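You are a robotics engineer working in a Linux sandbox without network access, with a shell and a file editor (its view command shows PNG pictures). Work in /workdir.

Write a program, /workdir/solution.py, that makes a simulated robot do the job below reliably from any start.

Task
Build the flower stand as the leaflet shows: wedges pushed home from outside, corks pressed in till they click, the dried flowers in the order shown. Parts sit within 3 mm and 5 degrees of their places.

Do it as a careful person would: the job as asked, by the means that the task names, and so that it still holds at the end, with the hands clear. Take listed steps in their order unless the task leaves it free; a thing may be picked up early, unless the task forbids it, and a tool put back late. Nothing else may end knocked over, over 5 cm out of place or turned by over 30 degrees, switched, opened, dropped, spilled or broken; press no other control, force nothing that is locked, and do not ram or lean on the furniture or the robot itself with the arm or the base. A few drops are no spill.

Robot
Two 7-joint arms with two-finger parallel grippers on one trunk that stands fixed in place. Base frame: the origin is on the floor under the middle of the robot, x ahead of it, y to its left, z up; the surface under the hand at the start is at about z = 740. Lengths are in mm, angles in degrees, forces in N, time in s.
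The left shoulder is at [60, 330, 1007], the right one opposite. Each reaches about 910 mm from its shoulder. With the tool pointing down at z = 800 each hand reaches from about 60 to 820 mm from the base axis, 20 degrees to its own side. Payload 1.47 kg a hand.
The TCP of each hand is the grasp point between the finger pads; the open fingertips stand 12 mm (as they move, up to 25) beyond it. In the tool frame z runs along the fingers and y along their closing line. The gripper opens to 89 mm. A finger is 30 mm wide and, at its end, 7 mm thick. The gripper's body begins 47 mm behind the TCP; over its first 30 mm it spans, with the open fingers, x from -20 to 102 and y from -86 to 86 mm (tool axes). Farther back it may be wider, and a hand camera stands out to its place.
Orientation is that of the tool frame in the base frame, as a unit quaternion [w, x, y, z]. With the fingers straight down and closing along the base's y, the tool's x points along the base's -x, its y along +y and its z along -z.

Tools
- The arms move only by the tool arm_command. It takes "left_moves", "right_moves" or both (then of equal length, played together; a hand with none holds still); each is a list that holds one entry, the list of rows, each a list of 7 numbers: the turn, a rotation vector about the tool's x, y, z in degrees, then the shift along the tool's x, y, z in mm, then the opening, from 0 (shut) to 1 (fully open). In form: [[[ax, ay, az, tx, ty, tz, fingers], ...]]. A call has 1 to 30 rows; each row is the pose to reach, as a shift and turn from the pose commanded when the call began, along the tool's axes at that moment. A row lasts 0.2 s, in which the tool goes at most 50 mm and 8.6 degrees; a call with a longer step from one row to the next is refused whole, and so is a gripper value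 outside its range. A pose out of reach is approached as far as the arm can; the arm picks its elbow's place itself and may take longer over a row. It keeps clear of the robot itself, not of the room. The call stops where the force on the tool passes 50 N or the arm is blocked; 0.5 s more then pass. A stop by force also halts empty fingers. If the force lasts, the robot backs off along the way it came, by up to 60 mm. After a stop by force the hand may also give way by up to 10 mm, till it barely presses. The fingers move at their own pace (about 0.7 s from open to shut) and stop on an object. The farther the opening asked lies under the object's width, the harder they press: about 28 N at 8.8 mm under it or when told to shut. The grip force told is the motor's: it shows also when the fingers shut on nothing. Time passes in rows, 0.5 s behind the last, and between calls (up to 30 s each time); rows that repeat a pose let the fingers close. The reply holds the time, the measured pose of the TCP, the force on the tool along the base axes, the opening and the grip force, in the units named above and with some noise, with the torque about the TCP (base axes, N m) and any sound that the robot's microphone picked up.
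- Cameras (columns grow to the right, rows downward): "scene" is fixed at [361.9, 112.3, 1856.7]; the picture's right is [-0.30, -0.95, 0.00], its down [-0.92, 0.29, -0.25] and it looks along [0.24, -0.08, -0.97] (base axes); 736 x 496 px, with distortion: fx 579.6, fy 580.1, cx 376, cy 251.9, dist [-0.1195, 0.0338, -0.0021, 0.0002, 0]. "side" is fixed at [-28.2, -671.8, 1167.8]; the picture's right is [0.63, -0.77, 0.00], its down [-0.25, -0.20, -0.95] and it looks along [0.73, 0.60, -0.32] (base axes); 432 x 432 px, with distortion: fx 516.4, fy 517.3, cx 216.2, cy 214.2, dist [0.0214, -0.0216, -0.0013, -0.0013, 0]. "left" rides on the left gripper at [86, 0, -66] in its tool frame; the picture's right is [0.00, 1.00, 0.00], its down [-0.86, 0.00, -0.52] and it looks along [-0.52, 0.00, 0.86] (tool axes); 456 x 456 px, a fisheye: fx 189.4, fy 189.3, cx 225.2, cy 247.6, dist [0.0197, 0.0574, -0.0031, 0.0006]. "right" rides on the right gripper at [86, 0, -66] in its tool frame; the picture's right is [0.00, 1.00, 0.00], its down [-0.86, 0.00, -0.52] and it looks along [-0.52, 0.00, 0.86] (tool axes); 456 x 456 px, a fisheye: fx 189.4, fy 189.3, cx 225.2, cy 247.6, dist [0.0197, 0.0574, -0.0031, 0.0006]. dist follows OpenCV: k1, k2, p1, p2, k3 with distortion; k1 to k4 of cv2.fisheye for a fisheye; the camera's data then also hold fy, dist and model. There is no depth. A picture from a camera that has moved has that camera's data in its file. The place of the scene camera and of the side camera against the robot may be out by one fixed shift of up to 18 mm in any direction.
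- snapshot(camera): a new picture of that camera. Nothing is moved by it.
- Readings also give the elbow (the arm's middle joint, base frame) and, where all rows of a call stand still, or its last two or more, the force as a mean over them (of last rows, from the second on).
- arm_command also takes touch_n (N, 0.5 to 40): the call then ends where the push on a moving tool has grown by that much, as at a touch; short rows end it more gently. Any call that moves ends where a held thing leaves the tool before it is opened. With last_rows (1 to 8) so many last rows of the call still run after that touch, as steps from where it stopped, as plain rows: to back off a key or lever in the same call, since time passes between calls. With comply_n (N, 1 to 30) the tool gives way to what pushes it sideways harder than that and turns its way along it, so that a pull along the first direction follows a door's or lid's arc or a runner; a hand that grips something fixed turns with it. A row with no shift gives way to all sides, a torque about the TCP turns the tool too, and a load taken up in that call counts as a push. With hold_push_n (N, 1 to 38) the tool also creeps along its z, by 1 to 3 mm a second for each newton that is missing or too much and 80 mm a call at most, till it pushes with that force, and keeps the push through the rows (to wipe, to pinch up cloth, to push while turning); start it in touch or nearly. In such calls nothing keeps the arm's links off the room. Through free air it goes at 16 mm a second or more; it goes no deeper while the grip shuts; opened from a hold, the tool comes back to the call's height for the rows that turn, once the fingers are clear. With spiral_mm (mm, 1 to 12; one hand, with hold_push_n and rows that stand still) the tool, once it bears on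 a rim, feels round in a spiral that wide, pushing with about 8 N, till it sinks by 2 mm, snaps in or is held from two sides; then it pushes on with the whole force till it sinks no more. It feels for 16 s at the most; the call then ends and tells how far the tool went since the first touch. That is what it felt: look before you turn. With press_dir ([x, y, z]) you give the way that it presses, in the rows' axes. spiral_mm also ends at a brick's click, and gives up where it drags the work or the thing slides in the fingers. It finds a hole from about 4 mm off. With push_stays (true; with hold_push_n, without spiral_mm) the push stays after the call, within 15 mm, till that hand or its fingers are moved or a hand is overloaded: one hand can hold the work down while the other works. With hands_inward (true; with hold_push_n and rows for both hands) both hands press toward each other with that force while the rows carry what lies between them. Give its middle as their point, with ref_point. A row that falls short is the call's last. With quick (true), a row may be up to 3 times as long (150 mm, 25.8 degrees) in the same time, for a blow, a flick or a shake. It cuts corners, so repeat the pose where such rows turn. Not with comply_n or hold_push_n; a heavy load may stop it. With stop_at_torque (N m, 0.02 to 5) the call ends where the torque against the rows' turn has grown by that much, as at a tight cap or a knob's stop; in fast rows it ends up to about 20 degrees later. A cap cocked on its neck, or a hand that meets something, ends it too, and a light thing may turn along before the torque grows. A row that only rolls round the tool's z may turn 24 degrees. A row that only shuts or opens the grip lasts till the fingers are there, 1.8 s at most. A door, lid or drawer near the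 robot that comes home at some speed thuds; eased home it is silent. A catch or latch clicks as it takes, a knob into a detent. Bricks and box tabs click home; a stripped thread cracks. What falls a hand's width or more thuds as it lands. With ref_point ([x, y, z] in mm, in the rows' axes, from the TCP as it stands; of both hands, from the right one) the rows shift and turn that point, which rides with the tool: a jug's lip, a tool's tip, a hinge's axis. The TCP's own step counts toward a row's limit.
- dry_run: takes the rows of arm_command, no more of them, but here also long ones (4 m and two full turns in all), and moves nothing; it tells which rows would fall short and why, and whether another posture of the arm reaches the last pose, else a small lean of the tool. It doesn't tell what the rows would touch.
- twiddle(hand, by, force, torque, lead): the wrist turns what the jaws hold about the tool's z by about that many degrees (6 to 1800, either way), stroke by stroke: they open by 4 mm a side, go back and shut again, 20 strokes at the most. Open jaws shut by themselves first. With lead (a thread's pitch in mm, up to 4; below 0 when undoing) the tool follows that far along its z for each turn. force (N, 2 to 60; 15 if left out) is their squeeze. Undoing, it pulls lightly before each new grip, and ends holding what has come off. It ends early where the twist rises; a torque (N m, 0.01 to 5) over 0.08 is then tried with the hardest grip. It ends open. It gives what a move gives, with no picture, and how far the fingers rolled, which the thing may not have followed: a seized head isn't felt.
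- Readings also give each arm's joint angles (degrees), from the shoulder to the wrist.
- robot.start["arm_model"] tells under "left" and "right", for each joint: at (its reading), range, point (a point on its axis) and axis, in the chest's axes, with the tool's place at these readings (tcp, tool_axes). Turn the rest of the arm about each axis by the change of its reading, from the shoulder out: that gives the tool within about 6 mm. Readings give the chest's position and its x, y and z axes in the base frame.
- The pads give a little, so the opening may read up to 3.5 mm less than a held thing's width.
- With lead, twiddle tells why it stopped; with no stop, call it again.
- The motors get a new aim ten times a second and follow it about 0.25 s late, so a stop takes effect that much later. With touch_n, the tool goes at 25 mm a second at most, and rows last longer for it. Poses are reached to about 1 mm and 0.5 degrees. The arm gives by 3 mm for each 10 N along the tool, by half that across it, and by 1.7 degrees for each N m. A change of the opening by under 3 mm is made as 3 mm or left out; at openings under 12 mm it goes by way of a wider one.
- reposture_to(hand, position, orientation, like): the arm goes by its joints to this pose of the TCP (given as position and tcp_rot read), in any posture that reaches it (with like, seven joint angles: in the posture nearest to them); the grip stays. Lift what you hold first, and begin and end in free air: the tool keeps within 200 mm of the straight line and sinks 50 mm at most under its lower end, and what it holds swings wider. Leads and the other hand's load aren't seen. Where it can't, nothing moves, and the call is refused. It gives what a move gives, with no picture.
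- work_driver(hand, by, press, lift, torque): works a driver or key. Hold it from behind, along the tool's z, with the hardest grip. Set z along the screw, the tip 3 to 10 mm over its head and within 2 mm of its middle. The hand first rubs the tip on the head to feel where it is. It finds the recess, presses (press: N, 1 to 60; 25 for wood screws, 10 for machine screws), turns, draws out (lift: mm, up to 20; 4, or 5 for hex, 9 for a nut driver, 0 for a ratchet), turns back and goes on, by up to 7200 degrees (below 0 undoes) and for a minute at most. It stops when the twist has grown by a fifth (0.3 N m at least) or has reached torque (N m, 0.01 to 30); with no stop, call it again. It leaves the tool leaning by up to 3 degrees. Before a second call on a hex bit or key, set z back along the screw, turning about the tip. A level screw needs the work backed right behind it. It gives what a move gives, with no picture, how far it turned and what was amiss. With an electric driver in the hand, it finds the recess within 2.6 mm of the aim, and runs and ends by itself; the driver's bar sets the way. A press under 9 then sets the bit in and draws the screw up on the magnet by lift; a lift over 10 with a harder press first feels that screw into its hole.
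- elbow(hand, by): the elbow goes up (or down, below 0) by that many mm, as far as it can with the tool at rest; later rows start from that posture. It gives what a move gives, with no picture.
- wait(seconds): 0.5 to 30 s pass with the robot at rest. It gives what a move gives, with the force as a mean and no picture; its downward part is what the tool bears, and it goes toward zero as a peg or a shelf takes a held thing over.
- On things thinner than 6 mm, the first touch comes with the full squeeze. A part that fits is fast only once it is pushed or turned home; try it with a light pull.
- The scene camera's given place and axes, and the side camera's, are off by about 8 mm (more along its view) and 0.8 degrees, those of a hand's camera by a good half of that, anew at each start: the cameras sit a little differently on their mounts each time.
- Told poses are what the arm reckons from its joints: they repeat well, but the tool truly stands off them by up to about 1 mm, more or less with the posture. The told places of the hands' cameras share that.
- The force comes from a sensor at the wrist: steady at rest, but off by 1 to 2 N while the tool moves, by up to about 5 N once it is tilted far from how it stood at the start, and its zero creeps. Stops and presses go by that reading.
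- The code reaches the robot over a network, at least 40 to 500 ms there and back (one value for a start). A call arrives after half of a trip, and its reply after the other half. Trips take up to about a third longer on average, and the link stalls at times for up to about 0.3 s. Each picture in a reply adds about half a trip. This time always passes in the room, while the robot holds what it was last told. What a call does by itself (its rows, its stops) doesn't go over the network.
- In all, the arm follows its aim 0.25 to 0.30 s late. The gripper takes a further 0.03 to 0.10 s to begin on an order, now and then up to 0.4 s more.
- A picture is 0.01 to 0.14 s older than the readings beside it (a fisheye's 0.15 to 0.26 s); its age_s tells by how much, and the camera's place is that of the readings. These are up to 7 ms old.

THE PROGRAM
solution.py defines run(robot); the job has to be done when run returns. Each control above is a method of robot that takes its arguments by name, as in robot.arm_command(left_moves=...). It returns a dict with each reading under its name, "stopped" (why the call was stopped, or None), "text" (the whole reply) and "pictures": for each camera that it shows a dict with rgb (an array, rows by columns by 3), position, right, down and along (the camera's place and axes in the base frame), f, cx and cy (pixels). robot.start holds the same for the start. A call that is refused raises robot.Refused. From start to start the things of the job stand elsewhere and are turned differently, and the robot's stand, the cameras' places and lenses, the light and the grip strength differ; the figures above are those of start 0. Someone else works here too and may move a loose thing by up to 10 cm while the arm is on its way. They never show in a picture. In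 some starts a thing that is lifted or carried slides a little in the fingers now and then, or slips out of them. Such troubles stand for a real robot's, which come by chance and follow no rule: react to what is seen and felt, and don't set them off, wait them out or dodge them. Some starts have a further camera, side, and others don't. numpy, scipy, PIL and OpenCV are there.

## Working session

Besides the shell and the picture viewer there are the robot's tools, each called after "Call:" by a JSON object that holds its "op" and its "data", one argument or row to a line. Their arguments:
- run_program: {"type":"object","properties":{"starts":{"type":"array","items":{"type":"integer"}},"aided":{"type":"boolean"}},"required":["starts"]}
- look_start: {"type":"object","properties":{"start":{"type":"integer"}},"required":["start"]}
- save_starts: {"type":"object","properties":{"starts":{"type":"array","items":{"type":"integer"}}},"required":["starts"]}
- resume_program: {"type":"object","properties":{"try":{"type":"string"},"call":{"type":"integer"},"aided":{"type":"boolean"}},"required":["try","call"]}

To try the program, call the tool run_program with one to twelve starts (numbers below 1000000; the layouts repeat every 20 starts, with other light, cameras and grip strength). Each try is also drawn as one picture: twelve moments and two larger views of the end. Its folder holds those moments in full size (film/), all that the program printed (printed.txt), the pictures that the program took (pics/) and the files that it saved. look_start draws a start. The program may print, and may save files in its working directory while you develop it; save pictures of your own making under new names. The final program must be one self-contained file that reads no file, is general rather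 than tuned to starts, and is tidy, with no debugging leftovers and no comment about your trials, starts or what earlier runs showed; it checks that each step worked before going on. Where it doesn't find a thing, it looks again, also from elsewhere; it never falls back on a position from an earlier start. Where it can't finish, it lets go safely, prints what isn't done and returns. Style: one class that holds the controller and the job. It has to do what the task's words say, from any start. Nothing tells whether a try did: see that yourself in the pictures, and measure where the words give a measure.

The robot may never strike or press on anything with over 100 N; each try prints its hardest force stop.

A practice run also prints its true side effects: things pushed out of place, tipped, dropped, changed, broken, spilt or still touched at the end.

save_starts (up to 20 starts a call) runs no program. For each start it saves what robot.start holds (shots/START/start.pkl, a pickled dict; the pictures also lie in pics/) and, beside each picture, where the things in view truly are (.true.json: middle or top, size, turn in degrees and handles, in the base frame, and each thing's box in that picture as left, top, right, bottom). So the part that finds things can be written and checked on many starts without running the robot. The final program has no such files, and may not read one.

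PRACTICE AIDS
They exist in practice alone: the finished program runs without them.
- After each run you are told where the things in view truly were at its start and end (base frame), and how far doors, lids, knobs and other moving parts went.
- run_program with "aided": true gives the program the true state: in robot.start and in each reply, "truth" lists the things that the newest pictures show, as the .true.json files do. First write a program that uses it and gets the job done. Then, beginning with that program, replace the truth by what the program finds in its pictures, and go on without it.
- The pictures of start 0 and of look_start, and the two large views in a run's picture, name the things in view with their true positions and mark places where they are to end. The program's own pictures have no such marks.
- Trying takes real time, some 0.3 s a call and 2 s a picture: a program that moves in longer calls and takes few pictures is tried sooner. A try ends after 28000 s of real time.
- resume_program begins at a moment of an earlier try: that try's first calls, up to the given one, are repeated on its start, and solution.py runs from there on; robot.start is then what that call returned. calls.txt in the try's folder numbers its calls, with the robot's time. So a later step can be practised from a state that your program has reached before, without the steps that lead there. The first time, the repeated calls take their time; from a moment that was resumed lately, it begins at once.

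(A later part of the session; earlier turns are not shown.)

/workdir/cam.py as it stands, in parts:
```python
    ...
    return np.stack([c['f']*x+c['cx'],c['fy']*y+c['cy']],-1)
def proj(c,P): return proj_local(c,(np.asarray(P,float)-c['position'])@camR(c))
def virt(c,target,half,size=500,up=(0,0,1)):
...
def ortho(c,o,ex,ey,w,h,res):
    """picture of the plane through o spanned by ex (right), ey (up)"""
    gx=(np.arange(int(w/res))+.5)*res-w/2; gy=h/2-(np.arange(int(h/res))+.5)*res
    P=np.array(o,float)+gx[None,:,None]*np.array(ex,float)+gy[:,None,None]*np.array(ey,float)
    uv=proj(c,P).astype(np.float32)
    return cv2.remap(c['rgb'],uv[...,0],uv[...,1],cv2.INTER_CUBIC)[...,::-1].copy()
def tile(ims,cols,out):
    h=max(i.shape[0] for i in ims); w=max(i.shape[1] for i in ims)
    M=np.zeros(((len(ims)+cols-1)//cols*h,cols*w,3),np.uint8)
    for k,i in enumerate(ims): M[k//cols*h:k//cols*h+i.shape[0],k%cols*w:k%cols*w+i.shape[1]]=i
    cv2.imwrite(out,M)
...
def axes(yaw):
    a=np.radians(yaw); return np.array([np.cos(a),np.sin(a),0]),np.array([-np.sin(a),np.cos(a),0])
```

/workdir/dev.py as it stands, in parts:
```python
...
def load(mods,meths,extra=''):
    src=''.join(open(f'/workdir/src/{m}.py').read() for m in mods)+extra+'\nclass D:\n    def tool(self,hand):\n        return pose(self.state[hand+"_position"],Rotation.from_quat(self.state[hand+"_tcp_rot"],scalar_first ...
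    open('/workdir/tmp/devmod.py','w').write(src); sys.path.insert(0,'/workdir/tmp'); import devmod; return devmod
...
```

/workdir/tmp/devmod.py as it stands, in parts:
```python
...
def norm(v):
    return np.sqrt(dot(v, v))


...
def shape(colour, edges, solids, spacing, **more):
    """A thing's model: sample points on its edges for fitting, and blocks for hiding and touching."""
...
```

View /workdir/tmp/a.png

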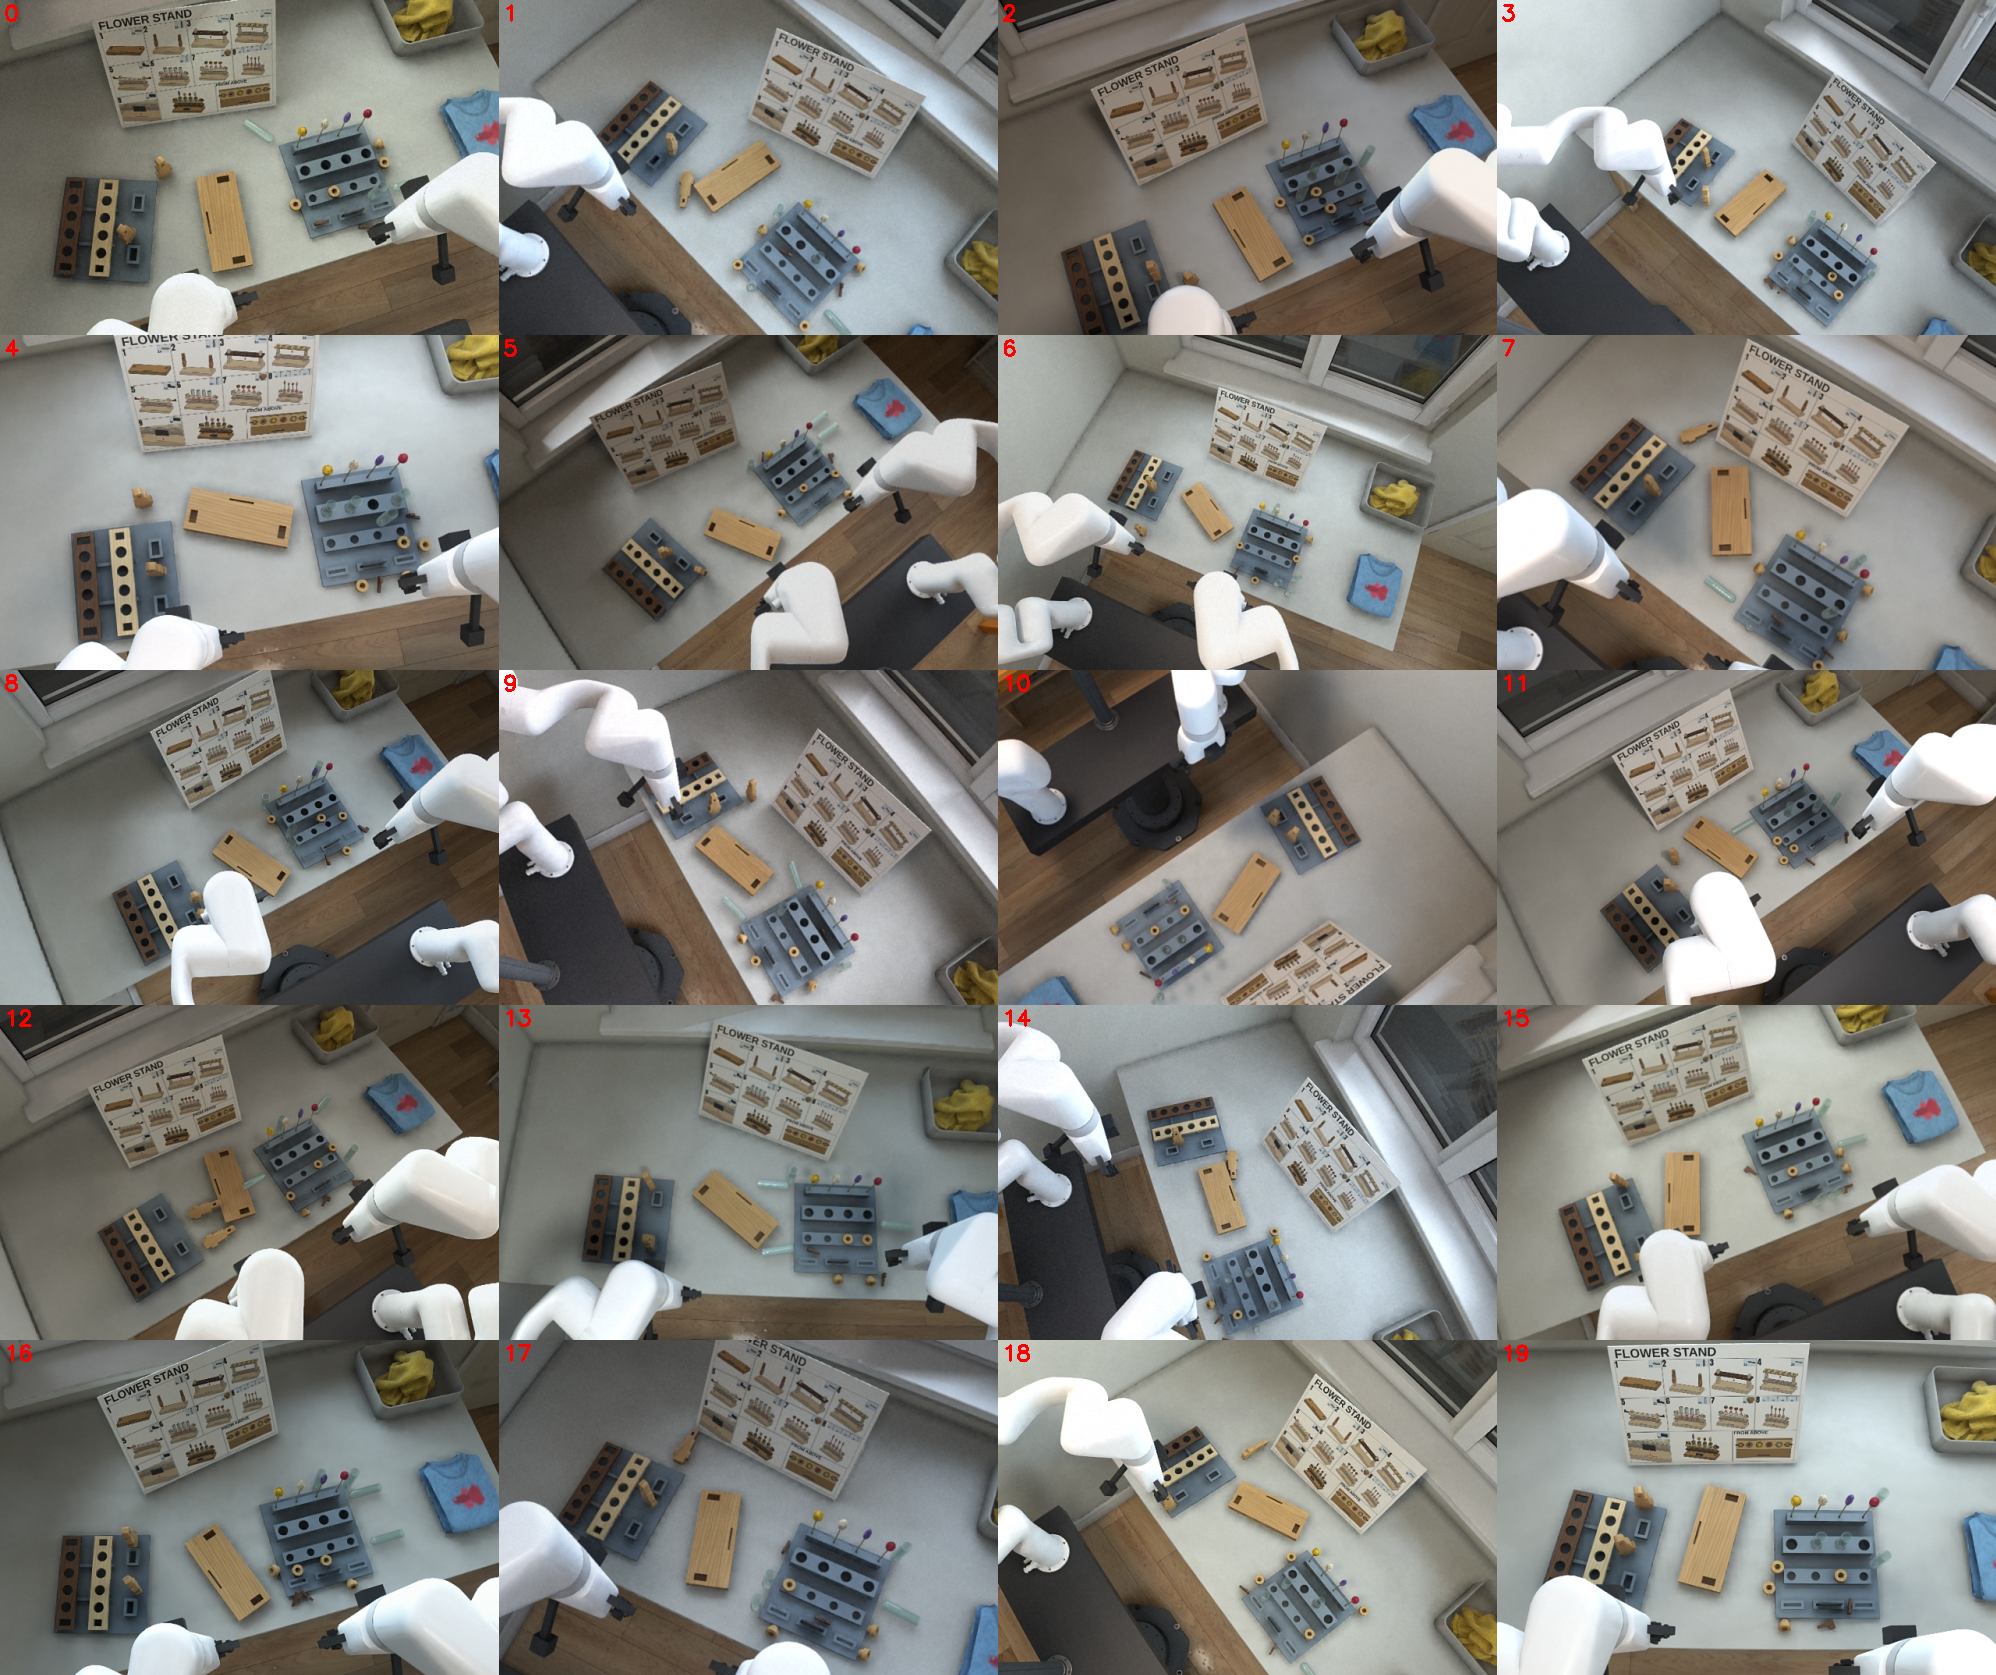

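```bash
cd /workdir; python3 -c "
import json,glob
print(open(sorted(glob.glob('shots/0/pics/*scene.true.json'))[0]).read()[:1500])
"; ls shots/0/pics runs/002_start0 runs/002_start0/pics runs/003_start0/pics runs/004_start0/pics; cat runs/007_start0/log.txt | head -90
```

```text
{"time_s": 0.0, "things": [{"name": "stand plinth", "centre": [575.0, 46.0, 751.0], "size": [244.0, 100.0, 22.0], "yaw": 174.0, "tilt": 0, "foot_top_z": [740.0, 762.0], "box": [331, 218, 405, 350]}, {"name": "slate sign", "centre": [500.0, -270.0, 763.0], "size": [56.0, 4.0, 30.0], "yaw": -90.0, "tilt": 0, "foot_top_z": [748.0, 778.0], "box": [517, 267, 548, 279]}, {"name": "stepped post", "centre": [601.0, 281.0, 802.0], "size": [16.0, 42.0, 108.0], "yaw": -136.0, "tilt": 0, "foot_top_z": [748.0, 856.0], "box": [229, 287, 255, 313]}, {"name": "stepped post", "centre": [739.0, 157.0, 794.0], "size": [16.0, 42.0, 108.0], "yaw": -156.0, "tilt": 0, "foot_top_z": [740.0, 848.0], "box": [278, 200, 302, 231]}, {"name": "dark rail", "centre": [669.0, 417.0, 761.0], "size": [244.0, 48.0, 10.0], "yaw": -19.0, "tilt": 0, "foot_top_z": [756.0, 766.0], "box": [149, 228, 191, 353]}, {"name": "pale rail", "centre": [641.0, 337.0, 761.0], "size": [244.0, 48.0, 10.0], "yaw": -19.0, "tilt": 0, "foot_top_z": [756.0, 766.0], "box": [193, 230, 233, 355]}, {"name": "wedge", "centre": [500.0, -188.0, 758.0], "size": [38.0, 6.0, 20.0], "yaw": 90.0, "tilt": 0, "foot_top_z": [748.0, 768.0], "box": [483, 281, 502, 290]}, {"name": "wedge", "centre": [457.0, -296.0, 750.0], "size": [38.0, 6.0, 20.0], "yaw": 78.0, "tilt": 0, "foot_top_z": [740.0, 760.0], "box": [540, 289, 558, 294]}, {"name": "glass tube", "centre": [779.0, -112.0, 752.0], "size": [25.0, 25.0, 92.0], "yaw": 127.0, "tilt": 90, "foot_top_z
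runs/002_start0:
calls.txt
film
film.png
pics
printed.txt
shots.pkl
solution.py

runs/002_start0/pics:
000_left.json
000_left.png
000_right.json
000_right.png
000_scene.json
000_scene.png
000_side.json
000_side.png
002_left.json
002_left.png
006_left.json
006_left.png
008_left.json
008_left.png
010_left.json
010_left.png
012_left.json
012_left.png
014_left.json
014_left.png
019_left.json
019_left.png
021_left.json
021_left.png
025_right.json
025_right.png
027_right.json
027_right.png
028_scene.json
028_scene.png

runs/003_start0/pics:
000_left.json
000_left.png
000_right.json
000_right.png
000_scene.json
000_scene.png
000_side.json
000_side.png
005_left.json
005_left.png
008_left.json
008_left.png
010_left.json
010_left.png
012_left.json
012_left.png
015_left.json
015_left.png
017_left.json
017_left.png
019_left.json
019_left.png
022_left.json
022_left.png
024_left.json
024_left.png
028_left.json
028_left.png
030_left.json
030_left.png
033_left.json
033_left.png
037_left.json
037_left.png
039_left.json
039_left.png
044_right.json
044_right.png
046_right.json
046_right.png
048_right.json
048_right.png
051_right.json
051_right.png
054_right.json
054_right.png
056_right.json
056_right.png
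062_right.json
062_right.png
064_right.json
064_right.png
068_right.json
068_right.png
070_right.json
070_right.png
074_right.json
074_right.png
079_right.json
079_right.png
082_right.json
082_right.png
086_right.json
086_right.png
087_left.json
087_left.png

runs/004_start0/pics:
000_left.json
000_left.png
000_right.json
000_right.png
000_scene.json
000_scene.png
000_side.json
000_side.png
009_left.json
009_left.png
010_left.json
010_left.png
011_scene.json
011_scene.png

shots/0/pics:
000_left.json
000_left.png
000_left.true.json
000_right.json
000_right.png
000_right.true.json
000_scene.json
000_scene.png
000_scene.true.json
000_side.json
000_side.png
000_side.true.json
  3 post at        t9 l p [600.8 281.3 852.4] err [-0.2  0.3 -0.6] [ 0.1 -0.2  0. ] F [0.0, 0.0, 0.0] w 39.9 0.0  
  4 grip           t10 l p [601.  281.3 852.7] err [ 0.   0.3 -0.3] [0.3 0.  0. ] F [0.2, 0.0, 0.4] w 16.0 27.5  
  9 post touch     t18 l p [469.8  38.4 850.3] err [ 0.4 -0.5  1.3] [ 0.1  0.1 -0.2] F [-0.5, 0.7, 3.0] w 16.0 27.6  
 10 drag           t22 l p [525.3 -85.2 849.8] err [ 0.3 -0.2 -0.5] [-0.2  0.2 -0.1] F [1.0, 0.1, -2.0] w 16.4 27.3  
 11 grip           t23 l p [525.2 -85.2 849.9] err [ 0.2 -0.2 -0.4] [-0.2  0.2 -0.1] F [0.1, 0.1, 0.0] w 40.3 0.1  
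      truth stepped post [523.0, -85.0, 800.0] -91.0 0 rel [103.4  17.6 800. ]
      truth stepped post [739.0, 157.0, 794.0] -156.0 0 rel [-145.9  225.   794. ]
 16 post at        t29 l p [738.9 156.9 844.8] err [-0.1 -0.1 -0.2] [-0.   0.  -0.2] F [0.3, 0.1, 0.0] w 40.3 0.0  
 17 grip           t30 l p [739.  156.9 844.9] err [ 0.  -0.1 -0.1] [-0.   0.  -0.2] F [0.2, 0.0, 0.1] w 16.0 27.3  
 22 post touch     t37 l p [531.  122.3 867.1] err [ 0.8 -0.3 18.1] [0.1 0.2 0.1] F [0.2, 0.1, -0.1] w 16.0 27.5  (left hand): the force on the tool changed by as much as was asked; the commanded pose now lies on the row's line, as far along as the tool got 
 23 spiral         t43 l p [531.2 124.9 850.3] err [  0.2   2.6 -16.9] [-0.1  0.1 -0. ] F [0.1, 0.0, 0.4] w 16.0 27.8  (left hand): it sank and bears again, or is held from two sides; the commanded pose is now the measured one {'the left tool went since the first touch': [0.0, 2.7, -16.5]}
 24 post push10    t45 l p [531.7 124.6 850.3] err [ 0.5 -0.3  0.2] [ 0.1 -0.1 -0.1] F [-3.9, 1.8, 9.3] w 16.0 28.5  
 25 pull           t46 l p [530.3 125.2 858.6] err [-1.4  0.6  0.3] [-0.2  0.  -0. ] F [0.3, -0.1, -0.4] w 16.0 28.0  
 26 back           t48 l p [530.5 125.3 850.4] err [-1.2  0.7  0.1] [-0.2  0.  -0. ] F [0.2, -0.2, 0.2] w 16.0 28.1  
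 27 post push30    t49 l p [534.1 124.6 848. ] err [ 2.4  0.  -2.3] [-0.3  1.  -0. ] F [-5.8, 4.0, 24.6] w 16.0 28.0  
 28 pull           t51 l p [529.8 125.9 853. ] err [-4.3  1.3 -3. ] [ 0.2 -0.8  0.1] F [0.4, 0.0, -0.2] w 16.0 27.7  
 29 back           t52 l p [529.8 126.1 848.3] err [-4.3  1.5  0.3] [ 0.2 -0.9  0. ] F [-2.2, 1.2, 5.7] w 16.0 28.4  
 30 grip           t54 l p [529.7 126.1 848.3] err [-4.4  1.5  0.3] [ 0.2 -0.9  0. ] F [0.2, -0.1, 0.0] w 40.3 0.0  
      truth stepped post [520.0, -82.0, 800.0] -91.0 0 rel [104.7  16.8 800. ]
      truth stepped post [525.0, 126.0, 800.0] -92.0 0 rel [-103.3   18.2  800. ]
 35 rail at        t62 l p [669.5 417.  780.7] err [0.5 0.  0.3] [-0.1  0.  -0.1] F [-0.1, -0.1, -0.2] w 64.5 0.1  
 36 grip           t64 l p [669.6 417.  780.6] err [0.6 0.  0.2] [-0.1  0.  -0.1] F [0.1, 0.0, -0.2] w 48.1 28.0  
 39 hover          t70 l p [523.5  22.7 882.1] err [ 0.5  0.  -0.3] [ 0.1  0.1 -0. ] F [0.3, -0.1, -0.6] w 48.1 27.9  
      truth dark rail [524.0, 23.0, 863.0] -91.0 0 rel [-3.00e-01  1.90e+01  8.63e+02]
 41 touch          t71 l p [522.9  22.6 878.1] err [ 0.9  0.2 74.7] [ 0.1  0.1 -0. ] F [0.1, -0.2, -0.6] w 48.1 28.0  (left hand): the force on the tool changed by as much as was asked; the commanded pose now lies on the row's line, as far along as the tool got 
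 42 spiral         t93 l p [524.9  18.7 805.8] err [  2.   -3.9 -72.6] [ 0.2 -0.   0.8] F [3.4, 1.6, 6.2] w 48.1 28.1  {'the left tool went since the first touch': [1.4, -3.7, -0.7]}
 43 dark rail push20 t95 l p [525.   18.5 805.7] err [0.8 0.1 3.3] [ 0.2 -0.  -0.2] F [-3.7, 7.1, 19.8] w 48.1 27.6  
 44 pull           t96 l p [520.6  19.  810.2] err [-4.4  0.5 -1.5] [-0.5 -0.2 -0.5] F [0.7, 0.1, -0.7] w 48.1 28.1  
 45 back           t98 l p [521.   18.8 805.7] err [-4.   0.3  0. ] [-0.4 -0.1 -0.5] F [0.2, 0.8, 2.1] w 48.1 28.3  
 46 grip           t99 l p [519.9  19.3 804.7] err [-5.1  0.8 -1. ] [-0.4 -0.1 -0.5] F [0.2, 0.2, -0.2] w 63.6 0.1  
      truth dark rail [521.0, 20.0, 787.0] -91.0 0 rel [7.00e-01 1.70e+01 7.87e+02]
 51 rail at        t105 l p [641.1 337.  779.6] err [ 0.1  0.  -0.8] [-0.2 -0.2  0. ] F [0.3, 0.1, -0.1] w 63.6 0.1  
 52 grip           t106 l p [641.5 336.9 780.8] err [ 0.5 -0.1  0.4] [-0.  -0.1 -0.1] F [0.0, 0.0, -0.1] w 48.1 28.0  
 55 hover          t111 l p [522.   21.1 882.5] err [0.  0.4 0.1] [0.  0.  0.1] F [0.3, 0.1, -0.6] w 48.1 28.0  
      truth pale rail [522.0, 21.0, 863.0] -91.0 0 rel [-3.00e-01  1.80e+01  8.63e+02]
 57 touch          t112 l p [521.8  21.  878.1] err [-0.2  0.6 36.7] [-0.1 -0.1 -0. ] F [0.1, -0.1, -1.1] w 48.1 28.5  (left hand): the force on the tool changed by as much as was asked; the commanded pose now lies on the row's line, as far along as the tool got 
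 58 spiral         t132 l p [520.6  19.6 845. ] err [ -1.2  -1.4 -33.7] [0.6 0.6 1.6] F [1.8, -1.9, 6.2] w 48.1 27.7  {'the left tool went since the first touch': [-1.7, -0.5, 0.3]}
 59 pale rail push20 t133 l p [521.6  18.9 844.1] err [ 1.4 -1.1  2.5] [ 0.2 -0.2 -0.6] F [-2.2, 2.6, 19.4] w 48.1 27.7  
 60 pull           t135 l p [518.1  21.7 846.6] err [-3.5  2.8 -3.5] [-0.4 -0.2  0. ] F [0.9, -0.5, 0.7] w 48.1 27.6  
 61 back           t136 l p [520.1  20.9 844.7] err [-1.5  2.   0.6] [0. 0. 0.] F [3.1, -0.9, 4.3] w 48.1 28.2  
 62 grip           t138 l p [520.1  20.9 844.5] err [-1.5  2.   0.4] [ 0.2 -0.   0. ] F [0.0, 0.1, -0.1] w 63.6 0.1  
      truth pale rail [521.0, 21.0, 825.0] -92.0 0 rel [ -1.6  17.  825. ]
 68 wedge at       t148 r p [ 500.1 -165.1  782.2] err [ 0.1 -0.1  0.1] [0.  0.2 0.2] F [0.1, 0.0, -0.1] w 21.6 0.1  
 69 grip           t149 r p [ 500.  -165.2  782.3] err [ 0.  -0.2  0.2] [0.  0.2 0.2] F [0.0, -0.1, -0.1] w 6.3 27.3  
 72 wedge hover    t156 r p [ 516.9 -138.3  865.4] err [0.4 0.2 0.3] [ 0.1 -0.1  0.3] F [0.2, 0.3, 0.1] w 6.3 27.0  
      truth wedge [517.0, -116.0, 841.0] -92.0 1 rel [135.5  17.7 841. ]
      truth wedge [457.0, -296.0, 750.0] 78.0 0 rel [317.4 -35.9 750. ]
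 75 wedge in       t158 r p [ 517.4 -128.3  865.4] err [0.3 0.2 0.3] [ 0.1 -0.1  0.3] F [0.2, -0.1, 0.0] w 6.1 27.2  
 76 wedge in       t159 r p [ 517.9 -118.   865.3] err [0.5 0.6 0.2] [ 0.2 -0.1  0.3] F [0.2, -0.1, 0.1] w 6.1 27.1  
 77 wedge in       t161 r p [ 517.8 -108.6  865. ] err [ 0.  -0.  -0.1] [ 0.2 -0.1  0.3] F [0.1, -0.2, 0.1] w 6.1 27.7  
      truth wedge [518.0, -86.0, 841.0] -92.0 1 rel [105.4  17.7 841. ]
      truth wedge [457.0, -296.0, 750.0] 78.0 0 rel [317.4 -35.9 750. ]
 79 grip           t162 r p [ 517.7 -108.7  865. ] err [-0.1 -0.1 -0.1] [ 0.1 -0.1  0.3] F [0.2, 0.0, 0.2] w 22.1 0.0  
 83 pinch at       t168 r p [517.8 -96.8 866.9] err [-0.1 -0.2  0.4] [ 0.1 -0.1 -0.2] F [0.3, 0.4, -0.2] w 61.9 0.0  
 84 pinch36        t169 r p [517.8 -96.7 867. ] err [-0.1 -0.1  0.5] [ 0.1 -0.1 -0.2] F [0.3, 0.6, 0.2] w 35.9 0.2  
 85 pinch30        t170 r p [517.9 -96.  867. ] err [-0.   0.6  0.5] [ 0.2 -0.1 -0.2] F [0.2, 2.0, 0.7] w 30.4 0.0  
 86 pinch0         t175 r p [518.  -95.6 866.9] err [0.1 1.  0.4] [ 0.3 -0.1 -0.3] F [0.4, 2.3, 2.6] w 30.0 28.0  
 87 grip           t177 r p [517.9 -96.6 866.6] err [-0.  -0.   0.1] [-0.  -0.2  0.2] F [-0.1, 0.2, 0.1] w 49.6 0.0  
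      truth wedge [518.0, -89.0, 840.0] -92.0 0 rel [108.4  17.8 840. ]
      truth wedge [457.0, -296.0, 750.0] 78.0 0 rel [317.4 -35.9 750. ]
 92 wedge at       t183 r p [ 461.6 -273.4  774.2] err [-0.2  0.1  0.1] [-0.  -0.2 -0.2] F [0.3, -0.3, 0.5] w 21.6 0.1  
 93 grip           t184 r p [ 461.5 -273.4  774.1] err [-0.3  0.1 -0. ] [-0.  -0.2 -0.2] F [0.2, -0.4, 0.4] w 6.3 27.4  
 96 wedge hover    t190 r p [527.5 177.1 865.4] err [-0.  -0.2  0.3] [0.1 0.1 0.3] F [0.1, 0.1, -0.1] w 6.3 27.6  
      truth wedge [518.0, -88.0, 840.0] -92.0 0 rel [107.4  17.8 840. ]
      truth wedge [526.0, 154.0, 841.0] 88.0 1 rel [-134.7   17.3  841. ]
 99 wedge in       t192 r p [527.2 167.7 865.4] err [-0.6  0.4  0.3] [0.1 0.2 0.1] F [-0.3, 2.4, 1.3] w 6.1 26.7  
100 wedge in       t194 r p [527.9 157.6 865.4] err [0.4 0.3 0.3] [0.1 0.2 0.3] F [0.4, 2.0, -0.1] w 6.1 27.2  
101 wedge in       t195 r p [527.5 147.8 865.3] err [0.4 0.5 0.2] [0.1 0.2 0.3] F [0.2, 2.2, 1.2] w 6.1 27.8  
      truth wedge [515.0, -114.0, 841.0] -93.0 0 rel [112.5  16.9 841. ]
      truth wedge [526.0, 124.0, 841.0] 88.0 1 rel [-125.8   19.6  841. ]
103 grip           t196 r p [527.1 147.3 864.6] err [-0.   0.  -0.5] [0.1 0.2 0.3] F [0.2, 0.0, -0.1] w 22.1 0.1  
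107 pinch at       t202 r p [524.  114.  865.9] err [-0.  -0.3 -0.6] [ 0.1  0.1 -0.1] F [0.0, 0.1, 0.4] w 61.9 0.0  
108 pinch36        t203 r p [524.  114.  866.1] err [-0.  -0.3 -0.4] [ 0.1  0.1 -0.1] F [0.0, -0.1, 0.3] w 35.9 0.3  
109 pinch30        t204 r p [524.1 113.8 866.1] err [ 0.1 -0.5 -0.4] [0.1 0.1 0.1] F [0.0, -0.4, 0.4] w 30.0 0.1  
110 pinch0         t205 r p [524.1 113.6 866.3] err [ 0.1 -0.7 -0.2] [-0.2  0.2 -0.1] F [1.4, -1.3, 0.4] w 16.4 27.8  
111 grip           t206 r p [523.7 114.3 866.8] err [-0.3 -0.   0.3] [-0.  -0.3 -0.1] F [0.1, 0.0, 0.4] w 50.0 0.0  
      truth wedge [517.0, -103.0, 840.0] -92.0 0 rel [108.4  17.8 840. ]
      truth wedge [487.0, 139.0, 743.0] -3.0 90 rel [-132.4  -20.6  743. ]
[('reposture_to', 4.4, 16.8), ('reposture_to', 2.8, 11.5), ('arm_command', 1.5, 7.9), ('arm_command', 1.2, 8.7), ('arm_command', 1.3, 10.3), ('reposture_to', 2.2, 16.7), ('arm_command', 2.1, 15.7), ('left', 0, 2.6), ('arm_command', 2.1, 14.8), ('arm_command', 4.0, 32.9), ('arm_command', 1.0, 5.8), ('arm_command', 1.5, 5.9), ('left', 0, 2.0), ('arm_command', 1.1, 4.0), ('reposture_to', 2.6, 11.0), ('arm_command', 1.5, 7.0), ('arm_command', 1.2, 7.4), ('arm_command', 1.3, 9.2), ('reposture_to', 2.6, 20.6), ('arm_command', 1.2, 9.7), ('left', 0, 2.1), ('arm_command', 1.5, 10.4), ('arm_command', 6.0, 49.1), ('arm_command', 1.7, 14.2), ('arm_command', 1.5, 9.7), ('arm_command', 1.2, 8.6), ('arm_command', 1.7, 13.2), ('arm_command', 1.4, 12.5), ('arm_command', 1.3, 8.6), ('arm_command', 1.7, 9.6), ('arm_command', 1.4, 6.4), ('left', 0, 2.8), ('arm_command', 1.6, 6.4), ('reposture_to', 2.6, 10.4), ('arm_command', 2.7, 11.4), ('arm_command', 1.8, 11.7), ('arm_command', 1.5, 10.6), ('reposture_to', 2.5, 17.3), ('arm_command', 2.0, 13.9), ('left', 0, 2.3), ('arm_command',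 1.5, 10.9), ('arm_command', 22.1, 219.5), ('arm_command', 1.6, 17.4), ('arm_command', 1.5, 13.3), ('arm_command', 1.3, 10.5), ('arm_command', 1.0, 6.3), ('arm_command', 1.5, 6.6), ('left', 0, 2.0), ('arm_command', 1.3, 5.0), ('reposture_to', 1.5, 6.4), ('arm_command', 1.9, 7.8), ('arm_command', 1.6, 11.2), ('arm_command', 1.6, 11.9), ('reposture_to', 1.6, 12.4), ('arm_command', 1.3, 10.0), ('left', 0, 3.1), ('arm_command', 1.3, 10.0), ('arm_command', 19.3, 190.0), ('arm_command', 1.7, 16.3), ('arm_command', 1.5, 13.7), ('arm_command', 1.3, 10.3), ('arm_command', 1.5, 9.2), ('arm_command', 1.4, 6.3), ('left', 0, 3.3), ('arm_command', 1.8, 7.2), ('reposture_to', 2.8, 12.7), ('reposture_to', 2.2, 10.2), ('arm_command', 1.7, 6.6), ('arm_command', 1.1, 7.0), ('arm_command', 1.5, 9.9), ('reposture_to', 4.3, 24.1), ('arm_command', 1.2, 6.8), ('right', 0, 2.9), ('arm_command', 1.3, 6.4), ('arm_command', 1.3, 7.9), ('arm_command', 1.2, 7.5), ('arm_command', 1.3, 9.8), ('right', 0, 2.2), ('arm_command', 1.2, 7.0), ('arm_command', 1.1, 4.7), ('right', 0, 1.8), ('arm_command', 3.4, 13.2), ('arm_command', 1.1, 5.3), ('arm_command', 1.1, 6.1), ('arm_command', 1.0, 7.9), ('arm_command', 5.8, 42.8), ('arm_command', 1.3, 9.3), ('arm_command', 1.2, 5.5), ('right', 0, 2.1), ('arm_command', 1.1, 3.6), ('reposture_to', 2.8, 10.6), ('arm_command', 1.6, 6.3), ('arm_command', 1.1, 5.2), ('arm_command', 1.5, 8.8), ('reposture_to', 2.6, 17.5), ('arm_command', 1.3, 8.5), ('right', 0, 2.3), ('arm_command', 1.2, 6.7), ('arm_command', 1.3, 10.6), ('arm_command', 1.2, 11.5), ('arm_command', 1.3, 11.7), ('right', 0, 2.4), ('arm_command', 1.2, 6.7), ('arm_command', 1.2, 7.2), ('right', 0, 2.0), ('arm_command', 3.5, 16.0), ('arm_command', 1.2, 5.3), ('arm_command', 1.0, 6.0), ('arm_command', 1.1, 7.7),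 ('arm_command', 1.1, 8.3), ('arm_command', 1.2, 7.8), ('arm_command', 1.4, 5.8), ('right', 0, 2.5)]
```

```bash
cd /workdir; cat > tmp/leaf.py <<'E'
import cv2,numpy as np,pickle,sys
sys.path.insert(0,'.')
from cam import tile
# homography by features from start 19 scene (leaflet large) to the others
ref=cv2.imread('shots/19/pics/000_scene.png'); ref2=cv2.resize(ref,None,fx=3,fy=3,interpolation=cv2.INTER_CUBIC)
mask=np.zeros(ref2.shape[:2],np.uint8); mask[0:480,350*3//2:1560]=255
x0,x1=int((1608-1497)/.78+80)*3,int((1808-1497)/.78+80)*3
mask[:]=0; mask[0:475,x0:x1]=255
s=cv2.SIFT_create(4000,contrastThreshold=.02); k0,d0=s.detectAndCompute(cv2.cvtColor(ref2,6),mask)
ims=[]
for n in range(20):
    best=None
    for c in ('scene','side'):
        im=cv2.imread(f'shots/{n}/pics/000_{c}.png')
        if im is None: continue
        im=cv2.resize(im,None,fx=3,fy=3,interpolation=cv2.INTER_CUBIC)
        k,d=s.detectAndCompute(cv2.cvtColor(im,6),None)
        m=[a for a,b in cv2.BFMatcher().knnMatch(d0,d,2) if a.distance<.8*b.distance]
        if len(m)<8: continue
        H,inl=cv2.findHomography(np.float32([k[a.trainIdx].pt for a in m]),np.float32([k0[a.queryIdx].pt for a in m]),cv2.RANSAC,6)
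        if H is not None and (best is None or inl.sum()>best[0]): best=(inl.sum(),cv2.warpPerspective(im,H,ref2.shape[1::-1]))
    o=best[1][190:490,x0+230:x1].copy(); o=cv2.resize(o,None,fx=.85,fy=.85); o=np.clip(o*(200/np.percentile(o,85)),0,255).astype(np.uint8); cv2.putText(o,str(n),(4,20),0,.7,(0,0,255),2); ims.append(o)
tile(ims,4,'tmp/a.png')
E
python3 tmp/leaf.py
```

```text
(no output)
```

View /workdir/tmp/a.png

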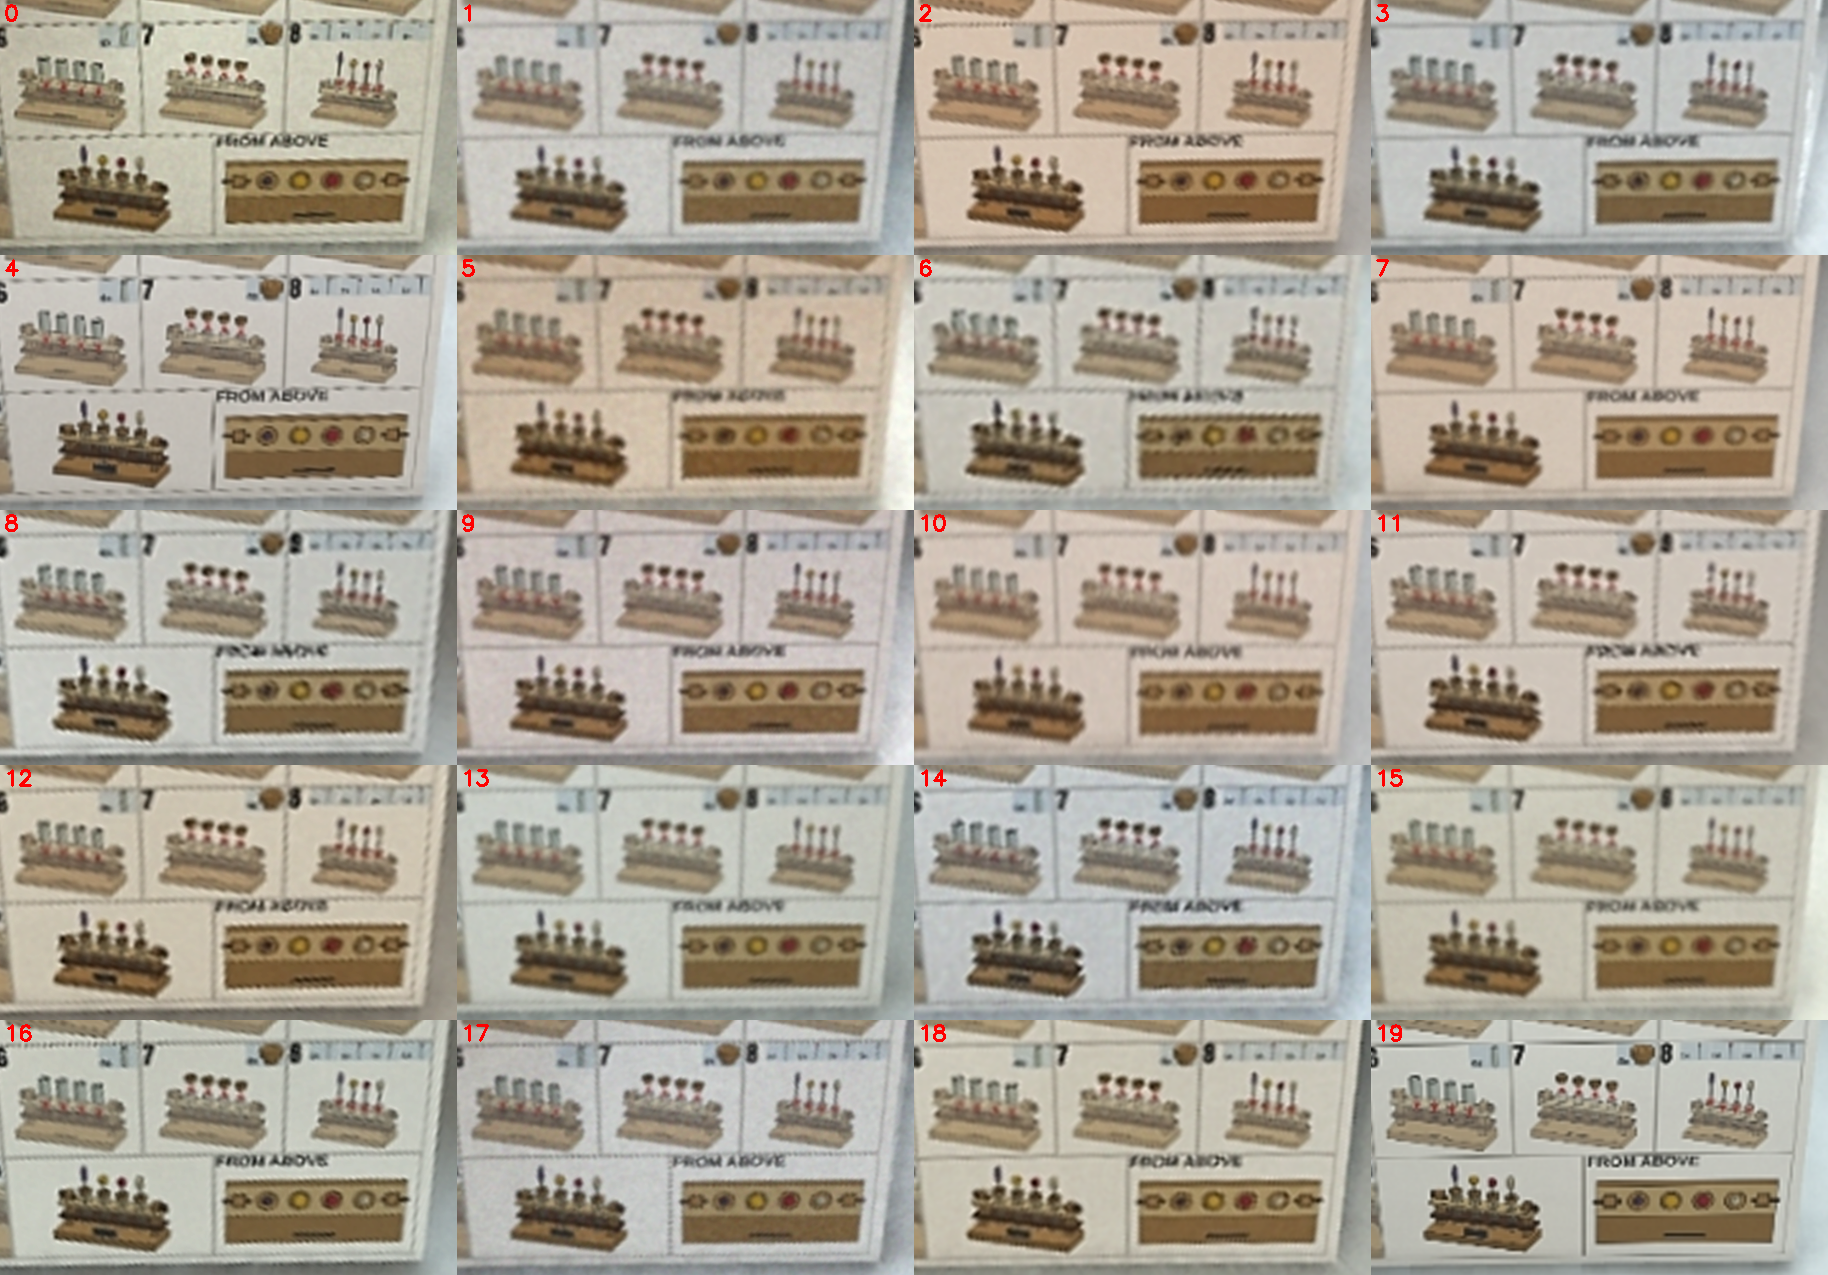

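```bash
cd /workdir; cat > tmp/v5.py <<'E'
import pickle,cv2,sys,numpy as np
sys.path.insert(0,'.')
from cam import tile
ims=[]
for s in map(int,sys.argv[1:]):
    shots,tr,st=pickle.load(open(f'runs/005_start{s}/shots.pkl','rb'))
    for i in (0,2,4,6,1,3,5,7):
        im=shots[i][1]['rgb'][:340,:,::-1].copy(); ims.append(cv2.resize(im,None,fx=1.09,fy=1.09,interpolation=cv2.INTER_CUBIC))
tile(ims,4,'tmp/a.png')
E
python3 tmp/v5.py 0 12
```

```text
(no output)
```

View /workdir/tmp/a.png

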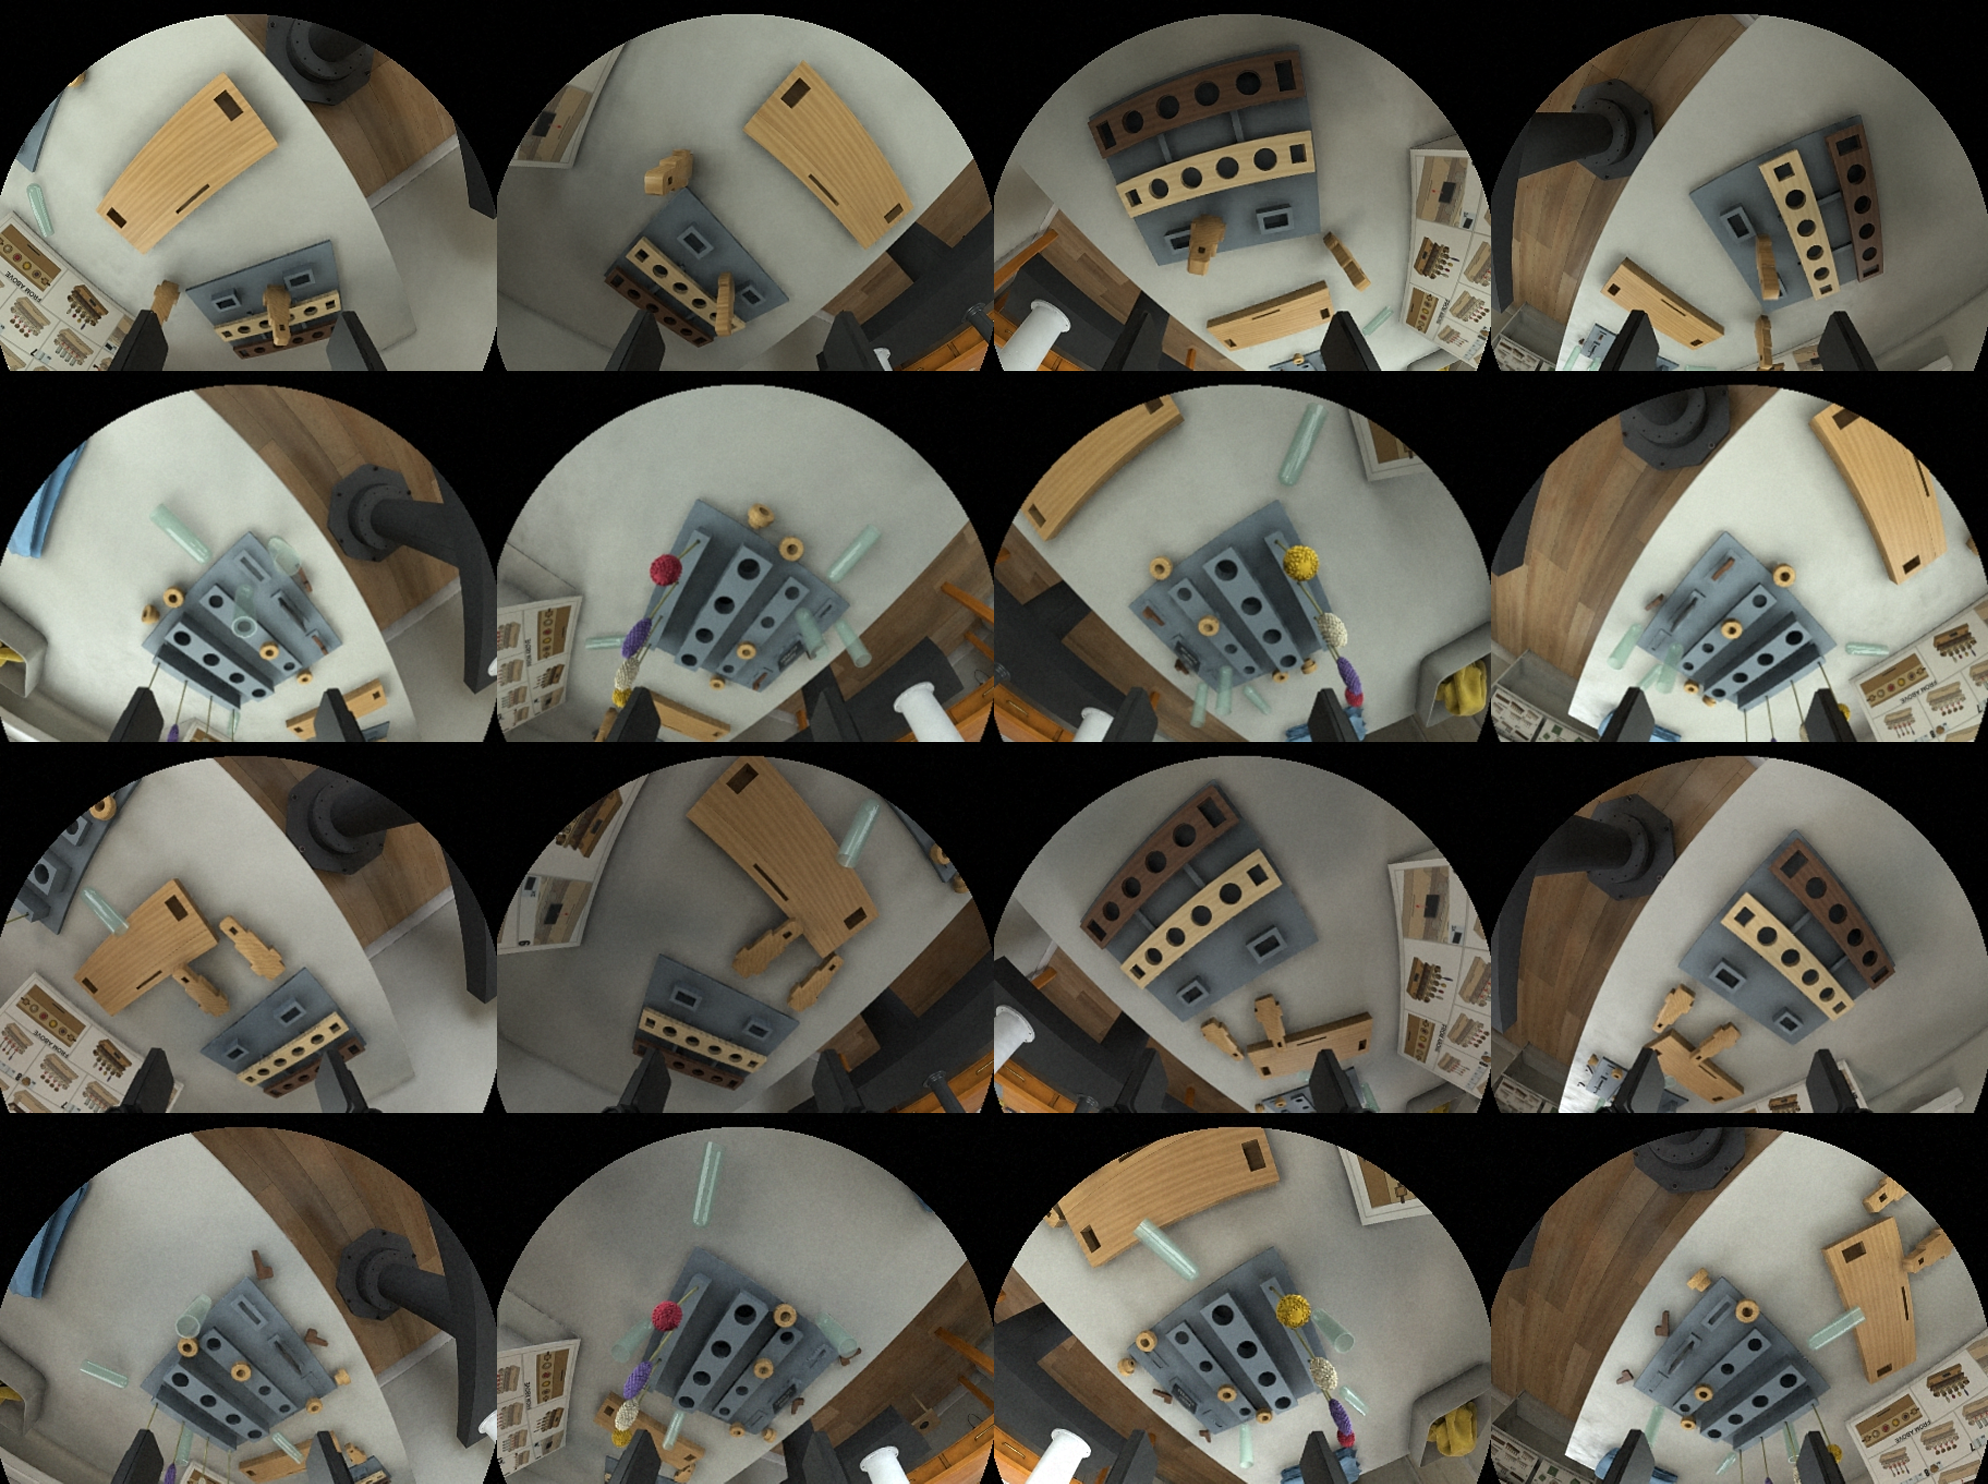

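```bash
cd /workdir; cat > tmp/v6.py <<'E'
import pickle,cv2,sys,numpy as np
sys.path.insert(0,'.')
from cam import *
ims=[]
def flat(tr):
    tr=tr['things'] if isinstance(tr,dict) and 'things' in tr else tr
    if isinstance(tr,dict): tr=[t for v in tr.values() for t in (v['things'] if isinstance(v,dict) else v)]
    return tr or []
for s in (0,5,9,12,16,18):
    shots,tr,st=pickle.load(open(f'runs/005_start{s}/shots.pkl','rb'))
    seen=[]
    for t in tr:
        if t['name']=='glass tube' and t['tilt']>45 and t['centre'] not in seen:
            seen.append(t['centre']); c=np.array(t['centre'])
            best=sorted(shots[:8],key=lambda o:np.linalg.norm(o[1]['position']-c))[:2]
            for o in best:
                ex,ey=axes(t['yaw']); im=ortho(o[1],c,ey,-ex,130,130,.45); im=np.clip((im.astype(float)-np.median(im))*2.2+150,0,255).astype(np.uint8)
                cv2.putText(im,f"{s} y{t['yaw']:.0f} cam{np.round((o[1]['position']-c)@np.c_[ey,-ex])}",(2,14),0,.5,(0,0,255),1); ims.append(im)
tile(ims,7,'tmp/a.png')
E
python3 tmp/v6.py
```

```text
(no output)
```

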